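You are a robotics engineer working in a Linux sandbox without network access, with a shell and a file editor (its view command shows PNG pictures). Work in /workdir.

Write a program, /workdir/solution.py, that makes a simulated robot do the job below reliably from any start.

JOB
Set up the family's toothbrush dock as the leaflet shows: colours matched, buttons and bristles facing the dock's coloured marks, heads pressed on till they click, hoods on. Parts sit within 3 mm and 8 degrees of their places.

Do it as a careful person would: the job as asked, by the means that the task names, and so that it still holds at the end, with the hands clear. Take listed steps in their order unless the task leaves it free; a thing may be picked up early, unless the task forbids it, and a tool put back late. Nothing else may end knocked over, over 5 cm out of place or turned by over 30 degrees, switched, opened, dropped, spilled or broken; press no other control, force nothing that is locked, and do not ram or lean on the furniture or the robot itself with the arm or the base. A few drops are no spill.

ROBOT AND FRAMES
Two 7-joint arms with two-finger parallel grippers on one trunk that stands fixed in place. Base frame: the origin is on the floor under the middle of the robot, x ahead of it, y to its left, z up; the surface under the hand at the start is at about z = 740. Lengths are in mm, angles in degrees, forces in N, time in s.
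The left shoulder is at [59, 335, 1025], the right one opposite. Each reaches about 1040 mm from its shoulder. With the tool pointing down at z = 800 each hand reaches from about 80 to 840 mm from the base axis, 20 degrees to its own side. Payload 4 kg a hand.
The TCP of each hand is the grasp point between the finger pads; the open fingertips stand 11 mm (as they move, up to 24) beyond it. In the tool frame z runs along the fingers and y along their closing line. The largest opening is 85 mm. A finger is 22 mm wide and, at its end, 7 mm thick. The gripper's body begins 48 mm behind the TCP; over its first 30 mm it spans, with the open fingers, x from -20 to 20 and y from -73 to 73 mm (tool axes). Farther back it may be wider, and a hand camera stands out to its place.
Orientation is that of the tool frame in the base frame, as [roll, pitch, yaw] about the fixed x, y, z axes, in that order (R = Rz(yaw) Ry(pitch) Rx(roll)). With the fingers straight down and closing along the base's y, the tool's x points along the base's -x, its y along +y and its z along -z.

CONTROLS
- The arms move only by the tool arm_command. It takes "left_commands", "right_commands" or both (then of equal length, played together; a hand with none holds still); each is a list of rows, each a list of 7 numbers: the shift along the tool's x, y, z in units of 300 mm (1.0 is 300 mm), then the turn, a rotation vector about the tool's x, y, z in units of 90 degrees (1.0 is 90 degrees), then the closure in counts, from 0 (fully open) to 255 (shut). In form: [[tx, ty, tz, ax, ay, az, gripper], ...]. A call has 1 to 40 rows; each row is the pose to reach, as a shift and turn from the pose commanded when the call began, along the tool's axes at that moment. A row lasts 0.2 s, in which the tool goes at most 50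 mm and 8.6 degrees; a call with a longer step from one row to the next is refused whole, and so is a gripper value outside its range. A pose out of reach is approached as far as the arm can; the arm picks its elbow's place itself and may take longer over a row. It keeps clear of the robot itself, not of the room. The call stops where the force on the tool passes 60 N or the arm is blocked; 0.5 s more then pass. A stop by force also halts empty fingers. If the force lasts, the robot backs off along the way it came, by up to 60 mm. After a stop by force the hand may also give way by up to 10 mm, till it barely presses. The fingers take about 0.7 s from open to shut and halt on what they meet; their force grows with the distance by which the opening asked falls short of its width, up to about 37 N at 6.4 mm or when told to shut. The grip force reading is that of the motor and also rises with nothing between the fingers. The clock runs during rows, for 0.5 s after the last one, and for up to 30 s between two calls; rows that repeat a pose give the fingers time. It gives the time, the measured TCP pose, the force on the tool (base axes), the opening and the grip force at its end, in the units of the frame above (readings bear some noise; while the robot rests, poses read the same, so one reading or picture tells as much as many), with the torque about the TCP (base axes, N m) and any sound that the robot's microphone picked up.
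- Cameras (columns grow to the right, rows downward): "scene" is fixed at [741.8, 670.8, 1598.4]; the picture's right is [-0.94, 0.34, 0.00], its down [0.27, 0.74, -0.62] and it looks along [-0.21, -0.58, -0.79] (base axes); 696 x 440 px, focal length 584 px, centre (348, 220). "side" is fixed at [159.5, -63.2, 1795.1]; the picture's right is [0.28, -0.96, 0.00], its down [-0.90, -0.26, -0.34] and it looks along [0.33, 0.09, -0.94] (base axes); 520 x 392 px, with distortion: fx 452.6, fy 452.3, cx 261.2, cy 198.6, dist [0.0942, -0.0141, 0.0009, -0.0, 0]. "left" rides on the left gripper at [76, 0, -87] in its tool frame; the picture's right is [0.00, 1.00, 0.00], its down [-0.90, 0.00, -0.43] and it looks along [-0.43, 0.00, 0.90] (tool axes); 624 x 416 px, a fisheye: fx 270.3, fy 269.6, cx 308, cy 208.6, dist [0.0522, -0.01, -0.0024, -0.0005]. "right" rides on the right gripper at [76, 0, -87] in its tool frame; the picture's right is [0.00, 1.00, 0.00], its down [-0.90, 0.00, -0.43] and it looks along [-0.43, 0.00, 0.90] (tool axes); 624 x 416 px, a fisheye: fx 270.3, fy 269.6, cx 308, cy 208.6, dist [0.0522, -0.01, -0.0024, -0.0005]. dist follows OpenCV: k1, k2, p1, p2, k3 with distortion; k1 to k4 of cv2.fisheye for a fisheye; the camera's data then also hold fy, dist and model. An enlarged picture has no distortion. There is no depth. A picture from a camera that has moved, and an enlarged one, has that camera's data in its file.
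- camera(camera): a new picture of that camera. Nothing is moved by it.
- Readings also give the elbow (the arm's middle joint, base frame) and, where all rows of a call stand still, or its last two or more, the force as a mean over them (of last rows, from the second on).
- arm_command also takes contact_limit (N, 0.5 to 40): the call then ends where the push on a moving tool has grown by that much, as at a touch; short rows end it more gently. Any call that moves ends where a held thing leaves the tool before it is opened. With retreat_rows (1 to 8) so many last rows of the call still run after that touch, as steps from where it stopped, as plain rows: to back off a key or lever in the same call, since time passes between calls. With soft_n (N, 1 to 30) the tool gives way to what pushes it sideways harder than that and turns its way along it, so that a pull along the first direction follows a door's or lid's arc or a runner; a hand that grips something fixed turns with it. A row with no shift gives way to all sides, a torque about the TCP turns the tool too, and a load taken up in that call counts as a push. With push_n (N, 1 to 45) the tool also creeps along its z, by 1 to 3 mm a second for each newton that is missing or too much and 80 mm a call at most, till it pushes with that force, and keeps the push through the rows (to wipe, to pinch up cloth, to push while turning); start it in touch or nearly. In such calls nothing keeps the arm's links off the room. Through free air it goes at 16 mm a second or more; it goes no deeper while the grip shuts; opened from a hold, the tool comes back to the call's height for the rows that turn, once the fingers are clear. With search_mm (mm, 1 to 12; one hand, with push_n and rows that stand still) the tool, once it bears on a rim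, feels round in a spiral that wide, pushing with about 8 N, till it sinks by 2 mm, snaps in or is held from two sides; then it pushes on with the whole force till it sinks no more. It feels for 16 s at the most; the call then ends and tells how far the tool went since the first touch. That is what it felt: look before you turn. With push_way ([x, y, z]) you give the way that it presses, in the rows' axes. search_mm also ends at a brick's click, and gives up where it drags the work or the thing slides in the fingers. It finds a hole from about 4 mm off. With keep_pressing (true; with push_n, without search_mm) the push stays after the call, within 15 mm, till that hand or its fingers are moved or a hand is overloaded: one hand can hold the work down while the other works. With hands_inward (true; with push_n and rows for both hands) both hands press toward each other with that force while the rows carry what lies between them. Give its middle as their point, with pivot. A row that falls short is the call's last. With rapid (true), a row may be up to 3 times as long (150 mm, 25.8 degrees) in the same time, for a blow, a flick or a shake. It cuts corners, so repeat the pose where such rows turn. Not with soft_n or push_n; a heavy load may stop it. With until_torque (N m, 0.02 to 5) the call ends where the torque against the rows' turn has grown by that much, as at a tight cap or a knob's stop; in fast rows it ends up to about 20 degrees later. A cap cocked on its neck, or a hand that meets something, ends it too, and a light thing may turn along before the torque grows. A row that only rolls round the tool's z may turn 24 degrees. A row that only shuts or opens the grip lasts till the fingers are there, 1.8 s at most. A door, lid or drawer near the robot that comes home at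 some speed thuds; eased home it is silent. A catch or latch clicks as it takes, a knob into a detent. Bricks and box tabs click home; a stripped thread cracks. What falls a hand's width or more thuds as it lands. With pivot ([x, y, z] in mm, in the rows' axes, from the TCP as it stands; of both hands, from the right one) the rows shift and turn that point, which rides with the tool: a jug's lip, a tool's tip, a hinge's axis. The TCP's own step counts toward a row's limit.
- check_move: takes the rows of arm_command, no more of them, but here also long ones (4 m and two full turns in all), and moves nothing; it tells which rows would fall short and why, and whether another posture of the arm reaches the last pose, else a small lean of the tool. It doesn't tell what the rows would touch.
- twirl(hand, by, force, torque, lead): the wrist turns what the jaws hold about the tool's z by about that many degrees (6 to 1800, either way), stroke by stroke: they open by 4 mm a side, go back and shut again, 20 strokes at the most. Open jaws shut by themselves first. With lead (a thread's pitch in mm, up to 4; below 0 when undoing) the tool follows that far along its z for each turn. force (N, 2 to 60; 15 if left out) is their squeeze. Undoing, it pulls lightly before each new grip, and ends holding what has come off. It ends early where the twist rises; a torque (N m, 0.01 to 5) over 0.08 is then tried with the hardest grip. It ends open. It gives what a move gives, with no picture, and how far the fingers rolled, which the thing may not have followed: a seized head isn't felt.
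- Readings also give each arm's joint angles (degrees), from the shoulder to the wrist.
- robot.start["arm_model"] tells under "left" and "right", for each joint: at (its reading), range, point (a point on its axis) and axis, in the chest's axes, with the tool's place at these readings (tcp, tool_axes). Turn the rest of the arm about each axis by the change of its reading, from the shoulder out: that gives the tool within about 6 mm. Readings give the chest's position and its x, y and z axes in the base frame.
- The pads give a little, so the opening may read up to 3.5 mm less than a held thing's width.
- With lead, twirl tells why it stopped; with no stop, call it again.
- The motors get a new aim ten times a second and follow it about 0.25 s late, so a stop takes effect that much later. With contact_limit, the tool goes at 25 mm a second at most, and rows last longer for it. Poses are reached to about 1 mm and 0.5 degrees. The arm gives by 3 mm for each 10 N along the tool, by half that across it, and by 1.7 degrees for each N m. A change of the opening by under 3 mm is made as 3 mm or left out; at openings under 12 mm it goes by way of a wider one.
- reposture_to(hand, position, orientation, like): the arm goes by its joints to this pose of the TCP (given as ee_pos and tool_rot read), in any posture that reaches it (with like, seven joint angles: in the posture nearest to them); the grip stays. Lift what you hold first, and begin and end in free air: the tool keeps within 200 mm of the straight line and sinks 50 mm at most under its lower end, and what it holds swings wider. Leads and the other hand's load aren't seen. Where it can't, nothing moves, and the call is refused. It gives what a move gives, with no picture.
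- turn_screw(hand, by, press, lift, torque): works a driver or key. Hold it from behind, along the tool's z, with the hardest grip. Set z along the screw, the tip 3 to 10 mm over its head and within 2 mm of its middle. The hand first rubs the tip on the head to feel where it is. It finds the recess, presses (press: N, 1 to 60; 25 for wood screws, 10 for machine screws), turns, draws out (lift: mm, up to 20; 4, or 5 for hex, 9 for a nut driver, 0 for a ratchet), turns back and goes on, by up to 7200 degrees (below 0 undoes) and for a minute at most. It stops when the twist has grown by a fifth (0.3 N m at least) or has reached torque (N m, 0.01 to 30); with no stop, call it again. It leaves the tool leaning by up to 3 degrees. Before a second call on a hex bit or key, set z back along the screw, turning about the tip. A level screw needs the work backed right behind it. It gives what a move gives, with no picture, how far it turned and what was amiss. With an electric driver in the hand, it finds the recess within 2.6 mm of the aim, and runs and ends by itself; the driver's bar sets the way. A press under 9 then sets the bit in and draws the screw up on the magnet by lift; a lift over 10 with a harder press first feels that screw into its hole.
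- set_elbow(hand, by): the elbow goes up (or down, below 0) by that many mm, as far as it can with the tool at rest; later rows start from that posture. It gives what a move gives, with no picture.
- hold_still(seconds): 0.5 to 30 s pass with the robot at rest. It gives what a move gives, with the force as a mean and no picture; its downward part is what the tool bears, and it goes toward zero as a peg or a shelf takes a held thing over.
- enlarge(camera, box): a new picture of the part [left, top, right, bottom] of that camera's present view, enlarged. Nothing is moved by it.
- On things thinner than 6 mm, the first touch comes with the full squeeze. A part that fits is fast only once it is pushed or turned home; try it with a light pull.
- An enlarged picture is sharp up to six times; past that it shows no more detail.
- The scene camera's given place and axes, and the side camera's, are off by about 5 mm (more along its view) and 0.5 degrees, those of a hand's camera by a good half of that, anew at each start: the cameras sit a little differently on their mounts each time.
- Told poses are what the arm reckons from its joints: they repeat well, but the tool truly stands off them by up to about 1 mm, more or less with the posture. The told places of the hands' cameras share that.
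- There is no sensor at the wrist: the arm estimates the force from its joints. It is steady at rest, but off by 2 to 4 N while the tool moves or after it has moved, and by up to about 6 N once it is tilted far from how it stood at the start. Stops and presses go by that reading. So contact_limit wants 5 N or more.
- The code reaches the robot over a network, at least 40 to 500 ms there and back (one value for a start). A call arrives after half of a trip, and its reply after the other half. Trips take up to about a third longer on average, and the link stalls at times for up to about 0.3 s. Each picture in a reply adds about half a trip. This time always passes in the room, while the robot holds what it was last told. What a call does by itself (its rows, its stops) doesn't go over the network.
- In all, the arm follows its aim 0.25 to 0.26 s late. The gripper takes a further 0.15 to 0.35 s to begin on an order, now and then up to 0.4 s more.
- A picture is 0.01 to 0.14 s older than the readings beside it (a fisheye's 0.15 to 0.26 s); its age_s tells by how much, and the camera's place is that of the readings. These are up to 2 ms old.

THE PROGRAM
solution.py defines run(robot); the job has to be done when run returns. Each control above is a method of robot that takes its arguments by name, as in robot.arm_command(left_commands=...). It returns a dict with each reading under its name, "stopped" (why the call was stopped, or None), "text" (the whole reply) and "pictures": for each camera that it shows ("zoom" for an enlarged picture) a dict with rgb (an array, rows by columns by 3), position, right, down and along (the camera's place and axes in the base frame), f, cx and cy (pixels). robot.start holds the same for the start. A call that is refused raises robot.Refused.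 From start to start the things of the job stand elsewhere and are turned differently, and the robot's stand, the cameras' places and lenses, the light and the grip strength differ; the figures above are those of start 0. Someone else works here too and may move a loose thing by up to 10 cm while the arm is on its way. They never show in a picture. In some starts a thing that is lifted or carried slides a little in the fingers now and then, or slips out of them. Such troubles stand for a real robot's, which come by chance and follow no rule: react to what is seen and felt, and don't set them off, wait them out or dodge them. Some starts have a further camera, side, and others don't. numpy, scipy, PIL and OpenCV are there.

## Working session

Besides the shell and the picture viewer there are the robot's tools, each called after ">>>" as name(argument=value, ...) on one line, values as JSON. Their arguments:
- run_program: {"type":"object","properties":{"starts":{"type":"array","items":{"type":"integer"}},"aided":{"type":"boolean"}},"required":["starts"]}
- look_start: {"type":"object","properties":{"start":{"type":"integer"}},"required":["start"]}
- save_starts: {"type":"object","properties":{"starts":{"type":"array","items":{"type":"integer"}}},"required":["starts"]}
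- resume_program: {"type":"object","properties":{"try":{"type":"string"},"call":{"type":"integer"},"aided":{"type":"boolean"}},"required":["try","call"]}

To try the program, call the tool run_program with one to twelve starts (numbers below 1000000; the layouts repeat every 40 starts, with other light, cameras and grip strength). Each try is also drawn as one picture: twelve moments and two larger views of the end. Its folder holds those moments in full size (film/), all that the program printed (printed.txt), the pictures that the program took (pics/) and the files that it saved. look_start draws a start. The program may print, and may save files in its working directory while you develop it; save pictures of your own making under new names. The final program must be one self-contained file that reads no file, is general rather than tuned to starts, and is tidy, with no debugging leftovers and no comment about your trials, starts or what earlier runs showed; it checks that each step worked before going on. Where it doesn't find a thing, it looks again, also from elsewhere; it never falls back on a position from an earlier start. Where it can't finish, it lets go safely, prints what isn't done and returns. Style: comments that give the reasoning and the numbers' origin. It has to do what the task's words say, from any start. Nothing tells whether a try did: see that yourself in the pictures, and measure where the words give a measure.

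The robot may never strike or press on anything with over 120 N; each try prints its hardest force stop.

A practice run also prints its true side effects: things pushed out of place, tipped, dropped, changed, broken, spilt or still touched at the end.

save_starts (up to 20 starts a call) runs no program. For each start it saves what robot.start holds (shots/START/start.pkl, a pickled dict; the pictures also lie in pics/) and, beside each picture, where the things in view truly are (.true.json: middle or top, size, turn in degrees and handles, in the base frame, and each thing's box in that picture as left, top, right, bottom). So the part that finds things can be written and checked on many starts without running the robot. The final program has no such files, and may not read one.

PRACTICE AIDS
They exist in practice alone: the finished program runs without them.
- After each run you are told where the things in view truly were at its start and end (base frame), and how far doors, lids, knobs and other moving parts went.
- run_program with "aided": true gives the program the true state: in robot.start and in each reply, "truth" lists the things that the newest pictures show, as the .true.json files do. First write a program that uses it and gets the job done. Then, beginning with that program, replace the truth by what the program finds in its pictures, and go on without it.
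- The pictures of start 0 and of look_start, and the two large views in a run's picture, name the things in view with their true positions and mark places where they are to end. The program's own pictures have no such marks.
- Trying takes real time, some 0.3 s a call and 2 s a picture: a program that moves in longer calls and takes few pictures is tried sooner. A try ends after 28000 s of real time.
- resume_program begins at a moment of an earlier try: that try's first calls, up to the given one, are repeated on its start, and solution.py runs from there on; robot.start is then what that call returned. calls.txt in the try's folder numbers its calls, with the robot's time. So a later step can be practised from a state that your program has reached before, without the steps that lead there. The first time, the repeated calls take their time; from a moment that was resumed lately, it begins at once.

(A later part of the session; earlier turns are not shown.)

```bash
cd /workdir && sed -n 1,330p dev/src/60_job.py
```

```text
# ---------------------------------------------------------------------------------------------
# Getting about and knowing where things are
# ---------------------------------------------------------------------------------------------

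# (x, y, z, tilt) of the left hand for the survey; together with the right's they cover the table.
SURVEY_POSES = ((450, 390, 1060, 10), (420, 110, 1060, 10), (640, 110, 1090, 28), (640, 390, 1090, 28))
ON_TABLE = (3, 3, 0.6, 0.1, 0.1, 8)  # the spread of a standing thing's pose
FALLEN = (3, 3, 1, 5, 2, 5)  # and of a lying one's, with x along it
SEEN = 0.55  # the least support at which a fit counts as having found its thing


def grid_of(*lines):
    return [np.array(point, float) for point in itertools.product(*lines)]


def on_axis(T, *heights):
    return apply(T, np.outer(heights, UP))


class Workplace:
    def __init__(self, robot):
        self.robot = robot
        self.arms = [Arm(robot, "right"), Arm(robot, "left")]
        self.room = Room()
        self.parts = []
        self.dock = self.rack = self.leaflet = None
        self.colours = {}  # socket x: colour

    # ----- moving ------------------------------------------------------------------------------

    @staticmethod
    def bulk(arm):
        """Points all over the hand and its load, in the tool frame."""
        points = hand_points(round(max(arm.opening, arm.asked_opening)))
        return np.vstack([points, apply(arm.held, arm.load.points)]) if arm.load else points

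    def route(self, arm, *stops, margin=22):
        """A load is carried low, so that it wouldn't fall far."""
        return [T for start, end in zip([arm.aim, *stops], stops) for T in self.room.route(
            arm, start, end, self.bulk(arm), margin, [arm.load], low=bool(arm.load))]

    def park(self, arm):
        if gap(arm.pose, arm.park)[0] > 10:
            arm.go(self.route(arm, arm.park))
            arm.raise_elbow()

    def travel(self, arm, *stops, margin=22):
        for other in self.arms:
            if other is not arm:
                self.park(other)
        path = self.route(arm, *stops, margin=margin)
        distance, angle = gap(arm.pose, path[-1])
        if (distance > 70 or angle > 15) and not arm.can_follow(path):
            arm.raise_elbow()
            path = self.route(arm, stops[-1], margin=margin)
            if not arm.can_follow(path):
                arm.shunned.append(stops[-1])
                raise Setback(f"the {arm.side} hand can't get there")
        arm.go(path, step=30 if arm.load else 45)

    def look_from(self, arms, points, cameras, attitudes=None):
        """Brings the camera that can do it best to one of the (price, place) pairs."""
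        for _ in range(4):
            # The arm that is at work already is preferred.
            found = [(cost + (gap(arm.pose, arm.park)[0] < 10), T, arm) for arm in arms
                     for cost, T in itertools.islice(self.room.vantages(arm, points, cameras, attitudes), 1)]
            if not found:
                break
            _, T, arm = min(found, key=lambda entry: entry[0])
            arm.asked_opening = 85
            with contextlib.suppress(Setback):
                self.travel(arm, T)
                return arm
        raise Setback("no place to look from")

    def circle_round(self, place, height):
        """Brings a camera to three sides of a place in turn, and yields its arm each time."""
        for side in 180, 60, -60:
            wish = place + spin([0, 0, side]) @ (110, 0, height)
            cameras = [(np.linalg.norm(step) / 30, wish + step)
                       for step in grid_of((-100, -50, 0, 50), (-60, 0, 60), (0, 50, 100, 150))]
            with contextlib.suppress(Setback):
                yield self.look_from(self.arms, circle(35, place, 4), cameras)

    def blockers(self, T, without):
        return [(body.shape, body.pose) for body in self.room.bodies
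                if body not in without and not body.lost and gap(body.pose, T)[0] < 260]

    # ----- the first look round ----------------------------------------------------------------

    def survey(self):
        views = []
        for arm in self.arms:
            mine, arm.asked_opening = [], 85
            for x, y, z, tilt in SURVEY_POSES:
                with contextlib.suppress(Setback):
                    self.travel(arm, pose((x, y * arm.sign, z), tool_axes(0, tilt)))
                mine.append(arm.look())
            # Most of what lies ahead of the robot is bare table.
            middle = np.array(grid_of(range(380, 700, 10), range(-400, 400, 10), [TABLE_Z]))
            arm.eye.table_tint = np.median(np.vstack([
                tint_of(sample(view.smooth(1), at)[sample(view.open_pixels(), at) > 0.99])
                for view, at in ((view, view.pixels(middle)) for view in mine)]), axis=0)
            views += mine
        return views

    def calibrate(self, arm):
        """Finds how the camera really sits, from the dock seen with the hand turned several ways."""
        middle = apply(self.dock.pose, [(-50, 0, 34), (50, 0, 34)])
        cameras = [(np.linalg.norm(step) / 120, middle.mean(axis=0) + step) for step in
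                   grid_of(range(-300, 101, 50), range(-250, 251, 50), (290, 340))]
        views = []
        for azimuths, tilts in (((-90, -75, -60), (0, 15)), ((-15, 0, 15), (40, 50)),
                                ((60, 75, 90), (0, 15)), ((135, 150, -135, -150), (-10, 0, 10))):
            attitudes = list(itertools.product(arm.sign * np.array(azimuths), tilts))
            with contextlib.suppress(Setback):
                self.look_from([arm], middle, cameras, attitudes)
                views.append(arm.zoom(apply(self.dock.pose, [(-165, 0, 34), (165, 0, 34)]), 15))
        fits = []
        for guess in turned(self.dock.pose, (0, 180)):
            guess = search(DOCK, turned(guess, (-2, 0, 2)), views, 10)
            fits.append((fit(DOCK, guess, views, (5, 5, 0.4, 0.1, 0.1, 3), eye=arm.eye, reach=6), arm.eye.mount))
            arm.eye.mount = np.eye(4)
        result, mount = max(fits, key=lambda entry: entry[0].support)
        if len(views) < 2 or result.support < 0.7:
            raise Setback("the dock isn't where the survey put it")
        arm.eye.mount, self.dock.pose = mount, upright((*result.pose[:2, 3], TABLE_Z), yaw_of(result.pose))
        return views

    def read_marks(self, views):
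        """Gives each socket the colour of the dot before it."""
        tints = []
        for x in SOCKETS_X:
            dot = apply(self.dock.pose, circle(3, (x, -28, 34), 8))
            tints.append(np.median([tint_of(sample(view.smooth(1), at)) - view.eye.table_tint for view in views
                                    for at in view.pixels(dot) if view.covers(at)], axis=0))
        order = min(itertools.permutations(COLOURS),
                    key=lambda names: np.linalg.norm(np.array(tints) - [TINTS[n] for n in names], axis=1).sum())
        self.colours = dict(zip(SOCKETS_X, order))

    def take_stock(self):
        views = self.survey()
        survey = Survey(views)
        found = survey.slab("white", 34, 165, 40), survey.slab("wood", 16, 100, 23), survey.leaflet()
        if any(T is None for T in found):
            raise Setback("the dock, the rack of heads or the leaflet isn't in sight")
        self.dock, self.rack, self.leaflet = map(Body, (DOCK, RACK, LEAFLET), found)
        self.room.set_table(survey.table())
        self.list_parts(survey)
        self.read_marks([view for arm in self.arms[::-1] for view in self.calibrate(arm)])
        # Now that the cameras are known, the same pictures tell more exactly where things are.
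        self.list_parts(Survey(views))
        self.shift(self.rack, search(RACK, turned(self.rack.pose, (-2, 0, 2)), views, 8))
        for part in self.parts:
            if not part.lost and part.kind is not HEADS:
                guesses = turned(part.pose, np.arange(0, 90, 15) if part.kind is HOODS else [0])
                part.pose = search(part.shape, guesses, views, 18 if part.kind is HANDLES else 6)

    def list_parts(self, survey):
        free = self.room.table & ~footprint(self.dock.pose, 168, 43) & ~footprint(self.rack.pose, 103, 26)
        free &= ~footprint(self.leaflet.pose @ pose((0, 100, 0)), 216, 105)
        self.parts = [Part(HEADS, None, self.rack.pose @ pose((x, 0, 16))) for x in PEGS_X]

        def add(kind, colours, places):
            for colour, T in itertools.zip_longest(colours, places):
                self.parts.append(Part(kind, colour, upright((550, 0, TABLE_Z)) if T is None else T))
                self.parts[-1].lost = T is None
                free[near(self.parts[-1].pose, 20)] &= T is None

        for kind in HANDLES, RINGS:
            for names in ("teal",), ("yellow",), ("red", "pink"):
                found = survey.posts(names[0], len(names), free) if kind is HANDLES \
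                    else survey.spots(names[0], 6, 9, len(names), free)
                add(kind, names, sorted(found, key=lambda T: survey.lightness(T, 40 if kind is HANDLES else 6)))
        add(HOODS, [None] * 4, survey.spots("purple", 16, 11, 4, free))
        add(BEAKERS, [None], survey.cups(1, free))
        self.room.bodies = [self.dock, self.leaflet, self.rack, *self.parts]

    def shift(self, holder, T):
        """Gives the dock or the rack a new pose, and takes along what stands on it."""
        for part in self.parts:
            if not part.lost and holder.bears(part) and all(arm.load is not part for arm in self.arms):
                part.pose = T @ inverse(holder.pose) @ part.pose
        holder.pose, holder.lost = T, False

    # ----- a close look ------------------------------------------------------------------------

    @staticmethod
    def fit_at_rest(part, guess, views, blockers):
        stand_in = copy.copy(part)
        stand_in.pose = guess
        if stand_in.lying:
            return fit(part.shape, guess, views, FALLEN, blockers, frame=upright(stand_in.middle, stand_in.heading))
        return fit(part.shape, guess, views, ON_TABLE, blockers)

    def measure(self, part, views, reach):
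        """Fits a loose part to the views and stores its pose. Returns how far it was off."""
        kind, blockers = part.kind, self.blockers(part.pose, [part, self.rack])
        turns = [0]
        if reach > 5 and part.lying:
            turns = np.arange(-12, 13, 3)
        elif reach > 5 and kind.faces:
            turns = np.arange(0, 180, 10) if kind is HOODS else (-20, -10, 0, 10, 20, 160, 170, 180, 190, 200)
        guesses = [search(part.shape, turned(part.pose, turns, part.middle), views[-1:], reach, blockers)]
        if reach > 5 and kind is HOODS and not part.lying:
            guesses = turned(guesses[0], (0, 90))  # its sides differ by 3 mm only
        result = max((self.fit_at_rest(part, guess, views, blockers) for guess in guesses),
                     key=lambda result: result.support)
        if result.support < SEEN:
            part.lose(part.pose)
            raise Setback(f"the {part} isn't where it was")
        was = part.pose
        part.pose = upright(result.pose[:3, 3], yaw_of(result.pose if kind.faces else was)) \
            if part.standing else result.pose
        return gap(part.pose, was)

    def read_button(self, handle):
        """Looks at the handle from one side after another till its panel is seen nearly face on."""
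        points = on_axis(handle.pose, 40, 169)
        side = yaw_of(handle.pose) - 90 if handle.yaw_known else 180.0
        for _ in range(6):
            cameras = [((turn / 30) ** 2 + abs(out - 150) / 60, points[1] + spin([0, 0, side + turn]) @ (out, 0, up))
                       for turn, out, up in grid_of((-50, -25, 0, 25, 50), (110, 150, 190), (150, 200))]
            arm = self.look_from(self.arms, points, cameras)
            view = arm.zoom(on_axis(handle.pose, 0, 169), 25)
            self.measure(handle, [view], 16)
            blockers = self.blockers(handle.pose, [handle])
            turn = panel_yaw(handle.colour, handle.pose, view, blockers)
            if turn is None:
                side += 110
                continue
            result = fit(handle.shape + PANEL, turned(handle.pose, [turn])[0], [view], ON_TABLE, blockers)
            handle.pose = upright(result.pose[:3, 3], yaw_of(result.pose))
            side = yaw_of(handle.pose) - 90
            if unit((view.pose[:3, 3] - points[1]) * (1, 1, 0)) @ handle.pose[:3, :3] @ FRONT > 0.55:
                handle.yaw_known = True
                return
        raise Setback(f"the button of the {handle} wasn't seen")

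    # ----- finding what has been moved or has fallen -------------------------------------------

    def review(self, views):
        """Notes as lost all that the wide views should show and don't."""
        for body in self.dock, self.rack, *self.parts:
            if body.lost or body.paint not in TINTS or getattr(body, "socket", None) is not None:
                continue
            points = apply(body.pose, body.points[::len(body.points) // 150 + 1])
            blockers = self.blockers(body.pose, [body]) + [(LEAFLET, self.leaflet.pose)]
            shares = [view.paint_at(body.paint, points, blockers) for view in views]
            shares = [share for share in shares if share is not None]
            if shares and max(shares) < 0.25:
                if isinstance(body, Part):
                    body.lose(body.pose)
                body.lost = True

    def find(self, body):
        """Looks round where the thing was last seen, and failing that over the whole table."""
        for everywhere in False, True:
            views = self.survey() if everywhere else [
                arm.look() for arm in self.circle_round(np.array([*body.pose[:2, 3], TABLE_Z]), 300)]
            if not views:
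                continue
            if not isinstance(body, Part):
                if self.find_holder(body, views):
                    return
                continue
            self.review(views)
            if self.rack.lost or self.dock.lost:
                return
            if any(self.identify(body, place) for place in self.suspects(body, views)):
                return
        raise Setback(f"the {body} is nowhere to be seen")

    def find_holder(self, holder, views):
        half_x, half_y, height = holder.corners.max(axis=0)
        found = Survey(views).slab(holder.paint, height, half_x, half_y)
        if found is None:
            return False
        found = upright(found[:3, 3], yaw_of(holder.pose) + wrap(yaw_of(found) - yaw_of(holder.pose), 180))
        found = search(holder.shape, turned(found, (-2, 0, 2)), views, 8)
        found = fit(holder.shape, found, views, ON_TABLE, reach=4).pose
        self.shift(holder, upright((*found[:2, 3], TABLE_Z), yaw_of(found)))
        return True

    def suspects(self, part, views):
        """The places where the views show something like the part that nothing known accounts for."""
        # A part with a colour of its own also shows where it lies on the dock or the rack.
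        holders = [self.dock, self.rack] if part.kind not in (BEAKERS, HEADS) else []
        floor = np.full(GRID.shape[:2], TABLE_Z)
        for holder in holders:
            half_x, half_y, height = holder.corners.max(axis=0)
            floor[footprint(holder.pose, half_x, half_y)] += height
        known = [(body.shape, body.pose) for body in self.room.bodies if not body.lost and body not in holders]
        survey = Survey([view.screened(known) for view in views], floor)
        places = survey.patches(part.paint, part.kind.patch[1] / 2, *part.kind.patch, 4, self.room.table)
        if part.kind is HANDLES:
            places = survey.posts(part.paint, 2, self.room.table) + places
        if part.kind is BEAKERS:
            places = survey.cups(2, self.room.table) + places
        if part.kind is HEADS:
            places += survey.spots("white", 40, 6, 2, self.room.table)
        return [np.array([*T[:2, 3], floor[cells_of(T[:3, 3])]]) for T in places]

    def identify(self, part, place):
        """Looks at a place from three sides and tries the part there in each way that it can rest."""
        kind = part.kind
        views = [arm.zoom(circle(kind.height / 2, place, 8), 35) for arm in self.circle_round(place, 220)]
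        blockers, results = self.blockers(upright(place), [part]), []
        for down in (0, 0, -1), *kind.rests:
            axes = Rotation.align_vectors([-UP], [down])[0].as_matrix()
            stand_in = copy.copy(part)
            stand_in.pose = part.rested(axes, place)
            turns = np.arange(0, 360, 10) if stand_in.lying or kind.faces else [0]
            reach = 16 + kind.height / 8
            stand_in.pose = search(part.shape, turned(stand_in.pose, turns, stand_in.middle), views, reach, blockers)
            for guess in turned(stand_in.pose, (0, 180) if len(turns) > 1 else [0], stand_in.middle):
                guesses = turned(guess, np.arange(-6, 7, 2) if len(turns) > 1 else [0], stand_in.middle)
                results.append(self.fit_at_rest(part, search(part.shape, guesses, views, 6, blockers), views, blockers))
        best = max(results, key=lambda result: result.support)
        if best.support < SEEN:
            return False
        part.pose, part.lost = best.pose, False
        return True


# ---------------------------------------------------------------------------------------------
# The job
# ---------------------------------------------------------------------------------------------

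# Where to aim, in the hand's level axes, at one try after another. The camera is least sure of the
```

```bash
cd /workdir && sed -n 330,640p dev/src/60_job.py; cat dev/debug.py; cat lg build.py dev/fl.py dev/dbg.py
```

```text
# Where to aim, in the hand's level axes, at one try after another. The camera is least sure of the
# way that the hand points, so that is varied first.
AIMS = ((0, 0), (0, 0), (0.9, 0), (-0.9, 0), (0, 0.9), (0, -0.9), (1.8, 0), (-1.8, 0))


class Job(Workplace):
    # ----- taking ------------------------------------------------------------------------------

    def peek(self, arm, T, points, side):
        """A pose near T, turned like it, in which the fingers and their load don't hide the points."""
        screens = [(finger_shape(max(arm.opening, arm.asked_opening)) + HAND_BODY[:1], np.eye(4))]
        if arm.load:
            screens.append((arm.load.shape, arm.held))
        ground, frame, found = self.room.ground(10, [arm.load]), spin([0, 0, attitude(T)[0]]), []
        for back, aside, up in grid_of(range(-15, 91, 15), (0, 20), (0, 20)):
            P = shifted(T, frame @ (-back, side * aside, up))
            P = shifted(P, max(lift(ground, P, self.bulk(arm)), 0) * UP)
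            local = apply(inverse(P), points)
            hidden = np.any([piece.entry(apply(inverse(S), CAMERA[:3, 3]), apply(inverse(S), local), 2.5) < 1
                             for shape, S in screens for piece in solids(shape)], axis=0)
            price = 10 * hidden.mean() + gap(P, T)[0] / 60 + 0.3 * arm.strain(P) - abs(side) * aside / 30
            found.append((price, P))
        return min(found, key=lambda entry: entry[0])[1]

    def take(self, plan):
        """Picks the part up. Returns False, with nothing touched, if it stands other than planned."""
        arm, part, width = plan.arm, plan.part, plan.face[2]
        point = part.grip_point(plan.face)
        shown = part.points[np.abs(part.points[:, 2] - point[2]) < 53]
        arm.asked_opening = min(width + plan.spare, 85)
        above = shifted(part.grasp(plan.face, plan.tilt), 45 * UP)
        self.travel(arm, self.peek(arm, above, apply(part.pose, shown), 0))
        views = [arm.zoom(apply(part.pose, shown), 16)]
        shift, turn = self.measure(part, views, 14)
        if part.kind is HANDLES and shift > 3:
            part.yaw_known = False
        if shift > 5 or turn > 7 or (part.standing and not part.yaw_known):
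            return False
        tool = part.grasp(plan.face, plan.tilt)
        above = shifted(tool, max(lift(self.room.ground(4), tool, hand_points(round(width / 2))), 25) * UP)
        arm.go(self.route(arm, above, margin=4) + [above])
        for _ in range(3):
            if arm.feel([tool], step=5)["stopped"] and gap(arm.pose, tool)[0] > 2.5:
                self.give_up_grip(plan, above, "met something on their way to")
            self.measure(part, views + [arm.zoom(apply(part.pose, shown), 8)], 4)
            tool = part.grasp(plan.face, plan.tilt)
            if gap(arm.pose, tool)[0] < 1.6:
                break
        held = inverse(arm.pose) @ part.pose
        arm.grip(width - part.kind.squeeze)
        if abs(arm.opening - width) > 2.2:
            self.give_up_grip(plan, above, "didn't close well on")
        # Closing draws the part to the middle and squares its faces to the pads.
        axes = (inverse(tool) @ part.pose if part.kind.faces else held)[:3, :3]
        arm.held = pose(apply(held, point) * (1, 0, 1), axes) @ pose(-point)
        arm.load, part.gripped_at, part.socket = part, arm.opening, None
        arm.move([shifted(arm.aim, (part.kind.entry + 5) * UP)], step=10, rest=0)
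        arm.check_load()
        return True

    @staticmethod
    def give_up_grip(plan, above, trouble):
        plan.arm.shunned.append(plan.part.grasp(plan.face, plan.tilt))
        plan.arm.grip(plan.face[2] + plan.spare)
        plan.arm.move([above], step=10)
        raise Setback(f"the fingers {trouble} the {plan.part}")

    def measure_load(self, arm):
        """Where the load sits in the fingers now. It may have slid or swung between the pads."""
        part = arm.load
        view = arm.zoom(apply(arm.pose @ arm.held, part.points), 10)
        tool = view.told @ inverse(CAMERA)
        guess = tool @ arm.held
        frame = pose(apply(tool, (0, 0, fingertip_z(arm.opening) - 8)), tool_axes(attitude(tool)[0], 0))
        result = fit(part.shape, guess, [view], (1, 0.8, 0.3, 0.4, 0.7, 1), frame=frame)
        swings = turned(guess, np.arange(-24, 25, 3), frame[:3, 3], tool[:3, 1])
        start = search(part.shape, swings, [view], 12, plane=tool[:3, [0, 2]].T)
        loose = fit(part.shape, guess, [view], (6, 1, 6, 2, 12, 3), start=start, frame=frame)
        if loose.support > result.support + 0.06:
            result = loose
        arm.held = inverse(tool) @ result.pose

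    # ----- placing -----------------------------------------------------------------------------

    def stack(self, x):
        return [part for part in self.parts if part.socket == x]

    def seat_of(self, kind, x):
        return self.dock.pose @ pose(np.add(kind.seat, (x, 0, 0)))

    def carry_to_dock(self, arm, T):
        """Comes in square to the dock, and so not over the beaker or the other brushes."""
        side = np.sign(apply(inverse(self.dock.pose), arm.pose[:3, 3])[1])
        before = shifted(T, side * 75 * self.dock.pose[:3, 1])
        detour = gap(arm.pose, T)[0] > 130 and arm.strain(before) < 6
        self.travel(arm, *([before] if detour else []), T)

    def measure_socket(self, arm, x, goal):
        """Looks at the dock round an empty socket. Returns `goal` as moved by what is seen."""
        part = arm.load
        self.carry_to_dock(arm, shifted(goal, (part.kind.entry + 27) * UP) @ inverse(arm.held))
        view = arm.zoom(apply(self.dock.pose, (x, 0, 34)), 85)
        blockers = self.blockers(goal, [part, self.dock]) + [(part.shape, arm.pose @ arm.held)]
        guess = search(DOCK, [self.dock.pose], [view], 8, blockers)
        result = fit(DOCK, guess, [view], (3, 3, 0.6, 0.1, 0.1, 1), blockers, frame=guess @ pose((x, 0, 34)))
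        if result.support < SEEN:
            self.dock.lost = True
            raise Setback("the dock isn't where it was")
        was = self.dock.pose
        self.shift(self.dock, upright(result.pose[:3, 3], yaw_of(result.pose)))
        return shifted(self.dock.pose @ inverse(was) @ goal,
                       apply(result.pose, (x, 0, 34)) - apply(self.dock.pose, (x, 0, 34)))

    def measure_stack(self, arm, x, goal):
        """Looks from two sides at what takes the load. Returns `goal` as moved by what is seen."""
        part, stack = arm.load, sorted(self.stack(x), key=lambda below: below.pose[2, 3])
        above = shifted(goal, (part.kind.entry + 12) * UP) @ inverse(arm.held)
        base = upright(stack[0].pose[:3, 3], yaw_of(stack[-1].pose))
        shape = [piece for below in stack for piece in moved(below.shape, inverse(base) @ below.pose)]
        points = np.vstack([apply(below.pose, below.points) for below in stack])
        points = points[points[:, 2] > points[:, 2].max() - 45]
        views = []
        for side in 1, -1:
            T = self.peek(arm, above, points, side)
            if views:
                self.travel(arm, T, margin=9)
            else:
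                self.carry_to_dock(arm, T)
            views.append(arm.zoom(points, 10).screened([(part.shape, arm.pose @ arm.held)]))
        blockers = self.blockers(base, [part, *stack])
        result = fit(shape, search(shape, [base], views, 7, blockers), views, (1.2, 1.2, 0.8, 0.6, 0.6, 3), blockers)
        if result.support < 0.4:
            self.dock.lost = True
            raise Setback("the dock isn't where it was")
        mouth = on_axis(result.pose @ inverse(base) @ goal, part.kind.entry)[0]
        twist = yaw_of(result.pose) - yaw_of(self.dock.pose) if part.kind is HOODS else 0  # it follows the head
        return upright(mouth - part.kind.entry * UP, yaw_of(goal) + twist)

    def put(self, arm, x, goal):
        """Sets the load into its seat at socket x and lets go."""
        part, kind = arm.load, arm.load.kind
        for aim in AIMS:
            seat = (self.measure_stack if self.stack(x) else self.measure_socket)(arm, x, goal)
            self.measure_load(arm)
            tool = seat @ inverse(arm.held)
            tool = shifted(tool, spin([0, 0, attitude(tool)[0]])[:, :2] @ aim)
            above = shifted(tool, (kind.entry + 6) * UP)
            self.travel(arm, shifted(above, 8 * UP), margin=4)
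            arm.go([above])
            reply = arm.feel([above, shifted(tool, -2 * UP)], 12 if kind is HEADS else 7)
            arm.check_load()
            short = arm.pose[2, 3] - tool[2, 3]
            if kind is HEADS and short < kind.entry - 4:
                # The head grips the shaft from here on, and lifting it would lift the handle too.
                clicked = reply.get("heard") or self.press(arm, short)
                break
            if short < 3:
                break
            arm.go([shifted(arm.aim, (above[2, 3] + 5 - arm.aim[2, 3]) * UP)])
        else:
            raise Setback(f"the {part} won't go on")
        self.let_go(arm, seat)
        part.socket = x

    def press(self, arm, short):
        """Pushes down till there is a click."""
        # The arm gives twice as much along the tool as across it; this way the force stays plumb.
        along = arm.pose[:3, 2]
        for limit in 22, 40:
            give = (-UP + along * (along @ -UP)) * 0.4 * limit
            if arm.feel([shifted(arm.aim, give - short * UP)], limit, step=2.5).get("heard"):
                return True
        return False

    def let_go(self, arm, T):
        part, arm.load = arm.load, None
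        part.pose = T
        arm.grip(part.gripped_at + 10)
        rise = lift(self.room.ground(6), arm.aim, hand_points(round(arm.opening / 2)))
        arm.move([shifted(arm.aim, np.clip(rise, 25, 70) * UP)], step=12)

    def set_down(self, arm, goal):
        """Sets the load down on the table."""
        part = arm.load
        self.travel(arm, shifted(goal, 30 * UP) @ inverse(arm.held))
        self.measure_load(arm)
        tool = goal @ inverse(arm.held)
        tool = shifted(tool, max(lift(self.room.ground(0, [part]), tool, hand_points(round(arm.opening))), 0) * UP)
        arm.go([shifted(tool, 10 * UP)])
        arm.feel([shifted(tool, -2 * UP)], step=2)
        arm.check_load()
        self.let_go(arm, part.rested(goal[:3, :3], np.array([*on_axis(goal, part.kind.height / 2)[0, :2], TABLE_Z])))

    def free_hand(self, arm):
        """Sets a load down nearby, the way up that it is nearest to."""
        part, lean = arm.load, wrap(attitude(arm.pose)[1] - upright_tilt(arm.held))
        pick = Plan(0, arm, part, (0, 0, arm.opening), 0, 0, arm.held, None)
        spots = self.room.free_spots(part, [arm.pose[:2, 3]]) + self.room.free_spots(part)
        plans = self.room.layings([pick], spots, [90 * round(lean / 90)])
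        if not plans:
            raise Setback(f"no place to set the {part} down")
        self.set_down(arm, min(plans, key=lambda plan: plan.cost + np.dot(
            gap(plan.goal @ inverse(arm.held), arm.pose), (0.01, 0.02))).goal)

    # ----- the steps ---------------------------------------------------------------------------

    def feasible(self, plans):
        """The first of the plans that the arm itself finds in reach all along."""
        refused = []
        for plan in plans:
            arm, part, tool = plan.arm, plan.part, plan.part.grasp(plan.face, plan.tilt)
            end = plan.goal @ inverse(plan.held)
            if len(refused) == 12:
                break
            if any(arm is other and gap(tool, T)[1] + gap(end, E)[1] < 35 and gap(end, E)[0] < 60
                   for other, T, E in refused):
                continue
            hand = hand_points(round(plan.face[2] + plan.spare))
            loaded = np.vstack([hand, apply(plan.held, part.points)])
            with contextlib.suppress(Setback):
                if arm.can_follow(self.room.route(arm, arm.aim, tool, hand)[::2] + [tool]
                                  + self.room.route(arm, tool, end, loaded, without=[part], low=True)):
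                    return plan
            refused.append((arm, tool, end))
        return None

    def shunt(self, part, choices):
        """Moves the part to another place on the table, by the first list of plans that allows it."""
        plan = next(filter(None, map(self.feasible, choices)), None)
        if not plan:
            for arm in self.arms:
                self.park(arm)
            raise Setback(f"no way to move the {part}")
        if self.take(plan):
            self.set_down(plan.arm, plan.goal)

    def fill(self, kind, x):
        """One go at getting a part of this kind into its place at socket x."""
        colour = self.colours[x] if kind in (HANDLES, RINGS) else None
        parts = [part for part in self.parts if part.kind is kind and part.colour == colour and part.socket is None]
        if not any(part.standing for part in parts):
            return self.shunt(parts[0], self.room.rightings(self.arms, parts[0]))
        parts = [part for part in parts if part.standing]
        if not parts[0].yaw_known:
            self.read_button(parts[0])
        goal, stack = self.seat_of(kind, x), self.stack(x)
        picks = cheapest_first(pick for part in parts for pick in self.room.picks(self.arms, part))
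        onward = functools.partial(self.room.plans, goal=goal, period=kind.period,
                                   cost=self.room.pose_costs(stack + (parts if len(parts) == 1 else [])))
        plan = self.feasible([plan for plan in onward(picks) if plan.cost < 9])
        if not plan:
            part = picks[0].part if picks else parts[0]
            return self.shunt(part, [self.room.relays(self.arms, part, [0], onward)])
        if self.take(plan):
            self.put(plan.arm, x, plan.goal)
            if kind is HANDLES:
                self.read_button(plan.part)
                if abs(wrap(yaw_of(plan.part.pose) - yaw_of(self.dock.pose))) > 4:  # half of what is allowed
                    plan.part.socket = None

    def undone(self):
        """The (kind, socket) pairs that are still to be filled, in the leaflet's order."""
        # The far end first: a hand that leans in from the robot's side then passes over less.
        sockets = sorted(SOCKETS_X, key=lambda x: -min(
            np.linalg.norm(self.seat_of(HANDLES, x)[:2, 3] - arm.shoulder[:2]) for arm in self.arms))
        return [(kind, x) for kind in STEPS for x in ([WELL_X] if kind is BEAKERS else sockets)
                if not any(part.kind is kind for part in self.stack(x))]

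    def advance(self):
        """Does what is most pressing. Returns False when nothing is left to do."""
        lost = [body for body in self.room.bodies if body.lost]
        if not self.colours:
            self.take_stock()
        elif any(arm.load for arm in self.arms):
            self.free_hand(next(arm for arm in self.arms if arm.load))
        elif lost:
            self.find(min(lost, key=lambda body: (isinstance(body, Part), -body.corners[:, 2].max())))
        elif self.undone():
            self.fill(*self.undone()[0])
        else:
            return False
        return True

    def work(self):
        setbacks = collections.Counter()
        for _ in range(150):  # some 25 goes do it when all is well
            try:
                if not self.advance():
                    break
            except (Setback, self.robot.Refused) as trouble:
                print(f"Setback: {trouble}.")
                setbacks[str(trouble)] += 1
                if setbacks[str(trouble)] > 3:
                    break
        for arm in self.arms:
            self.park(arm)


def run(robot):
    Job(robot).work()
# ======== debug hooks (dev builds only) ========
import pickle, time, traceback, os
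np.set_printoptions(precision=1, suppress=True, linewidth=220)
_LOG = open('log.txt', 'w'); _N = [0]; _T0 = time.time(); _CALLS = [0]; _LAST = [None]; _SEEN = {}
def log(*a): print(*a, file=_LOG, flush=True)
def _s(T): return '(%.1f %.1f %.1f y%.1f l%.1f)' % (*T[:3, 3], bearing_of(T[:, 2]) if 30 < lean_of(T) < 150 else yaw_of(T), lean_of(T))
def _t(T): return '(%.1f %.1f %.1f az%.0f t%.0f)' % (*T[:3, 3], *attitude(T))
def _draw(view, shape, T, blockers, label):
    l = Outline(shape, T, view, blockers, count=150); k = 400 / max(view.rgb.shape[:2])
    im = np.zeros((400, 400, 3), np.uint8); r = cv2.resize(view.rgb, None, fx=k, fy=k, interpolation=cv2.INTER_AREA); im[:r.shape[0], :r.shape[1]] = r[:400, :400]
    if len(l.points):
        w = max(0.5 * l.scale, 2.5); m, q = l.edges(view, w)
        for p, mm, qq in zip(l.pixels, m, q):
            cv2.circle(im, tuple(np.int32(np.round(((p + .5) * k - .5) * 16))), 12, (0, 255, 0) if qq > 0.4 and abs(mm) < 0.6 * w else (255, 0, 0), -1, cv2.LINE_AA, 4)
    cv2.putText(im, label, (3, 393), 0, 0.45, (255, 255, 0), 1, cv2.LINE_AA)
    return im
_fit = fit
_sh = lambda s: [(p.corners, p.paint, p.facing) for p in s]
def fit(shape, guess, views, spread, blockers=(), **k):
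    r = _fit(shape, guess, views, spread, blockers, **k); _N[0] += 1
    who = [f.name for f in traceback.extract_stack() if not f.name.startswith('<') and f.name not in ('fit_at_rest', 'g')][-2]
    log(f'    fit{_N[0]} {who} {_s(guess)}>{_s(r.pose)} s={r.support:.2f}' + (f' mount {k["eye"].mount[:3,3]} {spin_vector(k["eye"].mount[:3,:3])}' if k.get('eye') else ''))
    for i, v in enumerate(views[-3:]):
        cv2.imwrite(f'f{_N[0]:03d}_{i}.jpg', _draw(v, shape, r.pose, blockers, f'{_N[0]} {who} {r.support:.2f}')[..., ::-1], [1, 80])
    pickle.dump(dict(who=who, shape=_sh(shape), guess=guess, pose=r.pose, support=r.support, spread=spread, k={a: b for a, b in k.items() if a != 'eye'},
                     blockers=[(_sh(s), T) for s, T in blockers if len(s) < 6],
                     views=[dict(n=v.n, told=v.told, mount=v.eye.mount, tint=v.eye.table_tint, blockers=[(_sh(s), T) for s, T in v.blockers]) for v in views]), _PK); _PK.flush()
    return r
_PK = open('fits.pkl', 'wb')
_vi = View.__init__
def _vinit(self, picture, *a, **k):
    _vi(self, picture, *a, **k); self.n = tuple(picture['position']) + (picture['f'], picture['cx'], picture['cy'])
View.__init__ = _vinit
def _wrap(cls, name, before=None, after=None):
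    f = getattr(cls, name)
    def g(self, *a, **k):
        if before:
            t = before(self, *a, **k)
            if t: log(t)
        r = f(self, *a, **k)
        if after:
            t = after(self, r, *a, **k)
            if t: log(t)
        return r
    setattr(cls, name, g)
def _after_move(s, r, path, *a, **k):
    who = [f.name for f in traceback.extract_stack() if f.name not in ('g', 'go', 'feel', 'travel', '_after_move', '_dropping')][-1]
    e = (s.pose[:3, 3] - path[-1][:3, 3]) if len(path) else ''
    return f'      #{_CALLS[0]} {s.side[0]} {who} {_t(s.pose)} e{e} w{s.opening} F{s.force} J{s.joints.round().astype(int)}' + (f' STOP {r["stopped"][14:110]}' if r['stopped'] else '') + (f' HEARD {r["heard"]}' if r.get('heard') else '')
def _dump(s):
    d = dict(arms=[(a.eye.mount, a.eye.table_tint, a.shift, a.commanded, a.asked_opening) for a in s.arms], table=np.packbits(s.room.table), colours=s.colours,
             fixed=[(b.pose, b.lost) for b in (s.dock, s.rack, s.leaflet)],
             parts=[(STEPS.index(p.kind), p.colour, p.pose, {k: v for k, v in vars(p).items() if isinstance(v, (bool, float, int, type(None), np.floating)) and k != 'colour'}) for p in s.parts])
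    pickle.dump(d, open(f'state{_CALLS[0]:04d}.pkl', 'wb'))
def _restore(s, d):
    for a, v in zip(s.arms, d['arms']): a.eye.mount, a.eye.table_tint, a.shift, a.commanded, a.asked_opening = v
    s.room.set_table(np.unpackbits(d['table'])[:GRID[..., 0].size].reshape(GRID.shape[:2]) > 0); s.colours = d['colours']
    s.dock, s.rack, s.leaflet = [Body(sh, v[0]) for sh, v in zip((DOCK, RACK, LEAFLET), d['fixed'])]
    s.dock.lost, s.rack.lost = d['fixed'][0][1], d['fixed'][1][1]
    s.parts = []
    for k, c, T, more in d['parts']:
        s.parts.append(Part(STEPS[k], c, T)); vars(s.parts[-1]).update(more)
    s.room.bodies = [s.dock, s.leaflet, s.rack, *s.parts]
_wrap(Arm, 'move', after=_after_move)
_wrap(Arm, 'raise_elbow', before=lambda s: abs(s.joints[2]) > 25 and f'      elbow {s.side} J{s.joints.round().astype(int)}')
_wrap(Arm, 'can_follow', after=lambda s, r, *a: None if r else f'   check failed {s.side}: {_LAST[0]["text"].split("fall short")[-1][:12]} {_LAST[0]["text"].split("(",1)[-1][:130]}')
_wrap(Job, 'advance', before=lambda s: _dump(s) if s.colours and not any(a.load for a in s.arms) else None)
_wrap(Job, 'fill', before=lambda s, k, x: f'FILL {k.name} {x} call {_CALLS[0]} real {time.time()-_T0:.0f}')
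_wrap(Job, 'find', before=lambda s, b: f'FIND {b} {_s(b.pose)} call {_CALLS[0]} real {time.time()-_T0:.0f}', after=lambda s, r, b: f'  FOUND {b} lost={b.lost} {_s(b.pose)}')
_wrap(Job, 'suspects', after=lambda s, r, *a: f'  suspects {np.array(r).tolist()} lost: {[str(b) for b in s.room.bodies if b.lost]}')
_wrap(Job, 'take', before=lambda s, p: f'  TAKE {p.part} {_s(p.part.pose)} {p.arm.side} face {np.array(p.face)} tilt {p.tilt} spare {p.spare} cost {p.cost:.1f} goal {_s(p.goal)}')
_wrap(Job, 'put', before=lambda s, a, x, g: f'  PUT call {_CALLS[0]}')
_wrap(Job, 'set_down', before=lambda s, a, g: f'  SETDOWN {_s(g)} call {_CALLS[0]}')
for _n in 'measure_socket', 'measure_stack': _wrap(Job, _n, after=lambda s, r, *a: f'   seat {_s(r)}')
_wrap(Job, 'take_stock', after=lambda s, r, *a: 'PARTS ' + '; '.join(f'{p} {p.pose[:2,3].round().astype(int)}' + ' LOST' * p.lost for p in s.parts) + f' dock {_s(s.dock.pose)}')
_si = Setback.__init__
def _sinit(self, *a): _si(self, *a); log('!! SETBACK', *a, 'call', _CALLS[0])
Setback.__init__ = _sinit
def _truth(tr):
    things = tr['things'] if isinstance(tr, dict) else tr
    out = []
    for t in things:
        c = np.array(t.get('centre', t.get('top', [0, 0, 0]))); key = (*c, t.get('yaw') or 0, t.get('tilt') or 0); old = _SEEN.setdefault(t['name'], [])
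        if not any(np.abs(np.subtract(o[:3], c)).max() < 2.5 and abs(wrap(o[3] - key[3])) < 3 and abs(o[4] - key[4]) < 3 for o in old):
            old.append(key); out.append(f"{t['name'].replace('toothbrush ', '').replace('collar ', '')} {c.astype(int)} y{key[3]:.0f} t{key[4]}")
    if out: log('        truth', '; '.join(out))
class _Proxy:
    def __init__(s, r): s._r = r; s.start = r.start; s.Refused = r.Refused
    def __getattr__(s, n):
        def call(**k):
            _CALLS[0] += 1
            try: r = getattr(s._r, n)(**k)
            except Exception as e: log('!! REFUSED', n, e); _LAST[0] = dict(text=str(e)); raise
            _LAST[0] = r
            if r.get('truth'): _truth(r['truth'])
            return r
        return call
_RESUME = None; _HOOK = None
def run(robot):
    try:
        proxy = _Proxy(robot)
        if _RESUME:
            proxy.start = dict(robot.start); proxy.start['pictures'] = {s: robot.camera(camera=s)['pictures'][s] for s in ('left', 'right')}
        job = Job(proxy)
        if _RESUME: _restore(job, pickle.loads(_RESUME))
        (_HOOK or Job.work)(job)
    except Exception: log(traceback.format_exc()); print(traceback.format_exc()[-300:])
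    log('END calls', _CALLS[0], 'real', round(time.time() - _T0))
#!/bin/bash
# lg RUN [from-pattern] [n] : brief log
f=$(ls -d /workdir/runs/$1* | head -1)/log.txt
if [ -z "$2" ]; then grep -E "^(FILL|FIND|!!|END|Trace|[A-Za-z]*Error)|FOUND|SETDOWN|HEARD|STOP.*left the" $f | grep -v "^FILL" | cut -c1-150
else sed -n "/$2/,\$p" $f | head -${3:-40} | cut -c1-${4:-175}; fi
"""build.py [debug files...] [stateNNNN.pkl to resume from]"""
import sys,glob
src=''.join(open(f).read() for f in sorted(glob.glob('/workdir/dev/src/*.py')))
extra=''.join('\n\n'+(f'_RESUME = {open(f,"rb").read()!r}\n' if f.endswith('.pkl') else open(f).read()) for f in sys.argv[1:])
open('/workdir/solution.py','w').write(src.rstrip('\n')+'\n'+extra)
open('/workdir/dev/lib.py','w').write(src)
"""load the fits of a run"""
from dbg import *
import os
def load(run):
    run=glob.glob(f'/workdir/runs/{run}*')[0] if not os.path.isdir(run) else run
    pics={}
    for j in glob.glob(run+'/pics/*.json'):
        if 'true' in j: continue
        p=json.load(open(j)); pics[tuple(np.round(list(p['position'])+[p['f'],p['cx'],p['cy']],2))]=j.replace('.json','.png')
    mk=lambda s:[Piece(*p) for p in s]
    out=[None]; f=open(run+'/fits.pkl','rb')
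    while True:
        try: out.append(pickle.load(f))
        except EOFError: break
    def get(i):
        d=dict(out[i]); d['shape']=mk(d['shape']); d['blockers']=[(mk(s),T) for s,T in d['blockers']]; vs=[]
        for v in d['views']:
            e=Eye(); e.mount=v['mount']; e.table_tint=v['tint']
            vs.append(View(loadpic(pics[tuple(np.round(v['n'],2))]),e,[(mk(s),T) for s,T in v['blockers']]))
        d['views']=vs; return d
    get.raw=out
    return get
import sys; sys.path.insert(0,'/workdir/dev')
from lib import *
import json,pickle,time,glob
np.set_printoptions(precision=2,suppress=True,linewidth=200)
def loadpic(f):
    p=json.load(open(f.replace('.png','.json'))); p['rgb']=cv2.imread(f)[...,::-1].copy(); return p
def draw(view,items,blockers=(),crop=False,size=None,label=None):
    im=view.rgb.copy(); allp=[]
    k=1
    lines=[Outline(s,T,view,blockers,count=200) for s,T in items]
    pts=np.vstack([l.pixels for l in lines]); off=np.zeros(2)
    if crop and len(pts):
        c=(pts.min(0)+pts.max(0))/2; h=np.ptp(pts,axis=0).max()*0.6+8; off=c-h; k=(size or 400)/(2*h)
        im=cv2.warpAffine(im,np.float32([[k,0,-off[0]*k],[0,k,-off[1]*k]]),(size or 400,size or 400),flags=cv2.INTER_CUBIC)
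    elif size:
        k=size/max(im.shape[:2]); im=cv2.warpAffine(cv2.GaussianBlur(im,(0,0),0.6),np.float32([[k,0,0],[0,k,0]]),(size,size))
    for l in lines:
        if not len(l.points): continue
        w=max(0.5*l.scale,2.5); m,q=l.edges(view,w)
        for p,mm,qq in zip(l.pixels,m,q):
            cv2.circle(im,tuple(np.int32(np.round((p-off)*k*16))),12,(0,255,0) if qq>0.4 and abs(mm)<0.6*w else (255,0,0),-1,cv2.LINE_AA,4)
    if label: cv2.putText(im,label,(3,13),0,0.42,(255,255,0),1,cv2.LINE_AA)
    return im
def sheet(ims,cols,out='/tmp/m.png'):
    h=max(i.shape[0] for i in ims); w=max(i.shape[1] for i in ims); n=-(-len(ims)//cols)
    S=np.zeros((n*h,cols*w,3),np.uint8)
    for k,i in enumerate(ims): S[k//cols*h:k//cols*h+i.shape[0],k%cols*w:k%cols*w+i.shape[1]]=i
    cv2.imwrite(out,S[...,::-1])
def show(T): return '(%.2f %.2f %.2f yaw %.1f lean %.1f)'%(*T[:3,3],yaw_of(T),lean_of(T))
```

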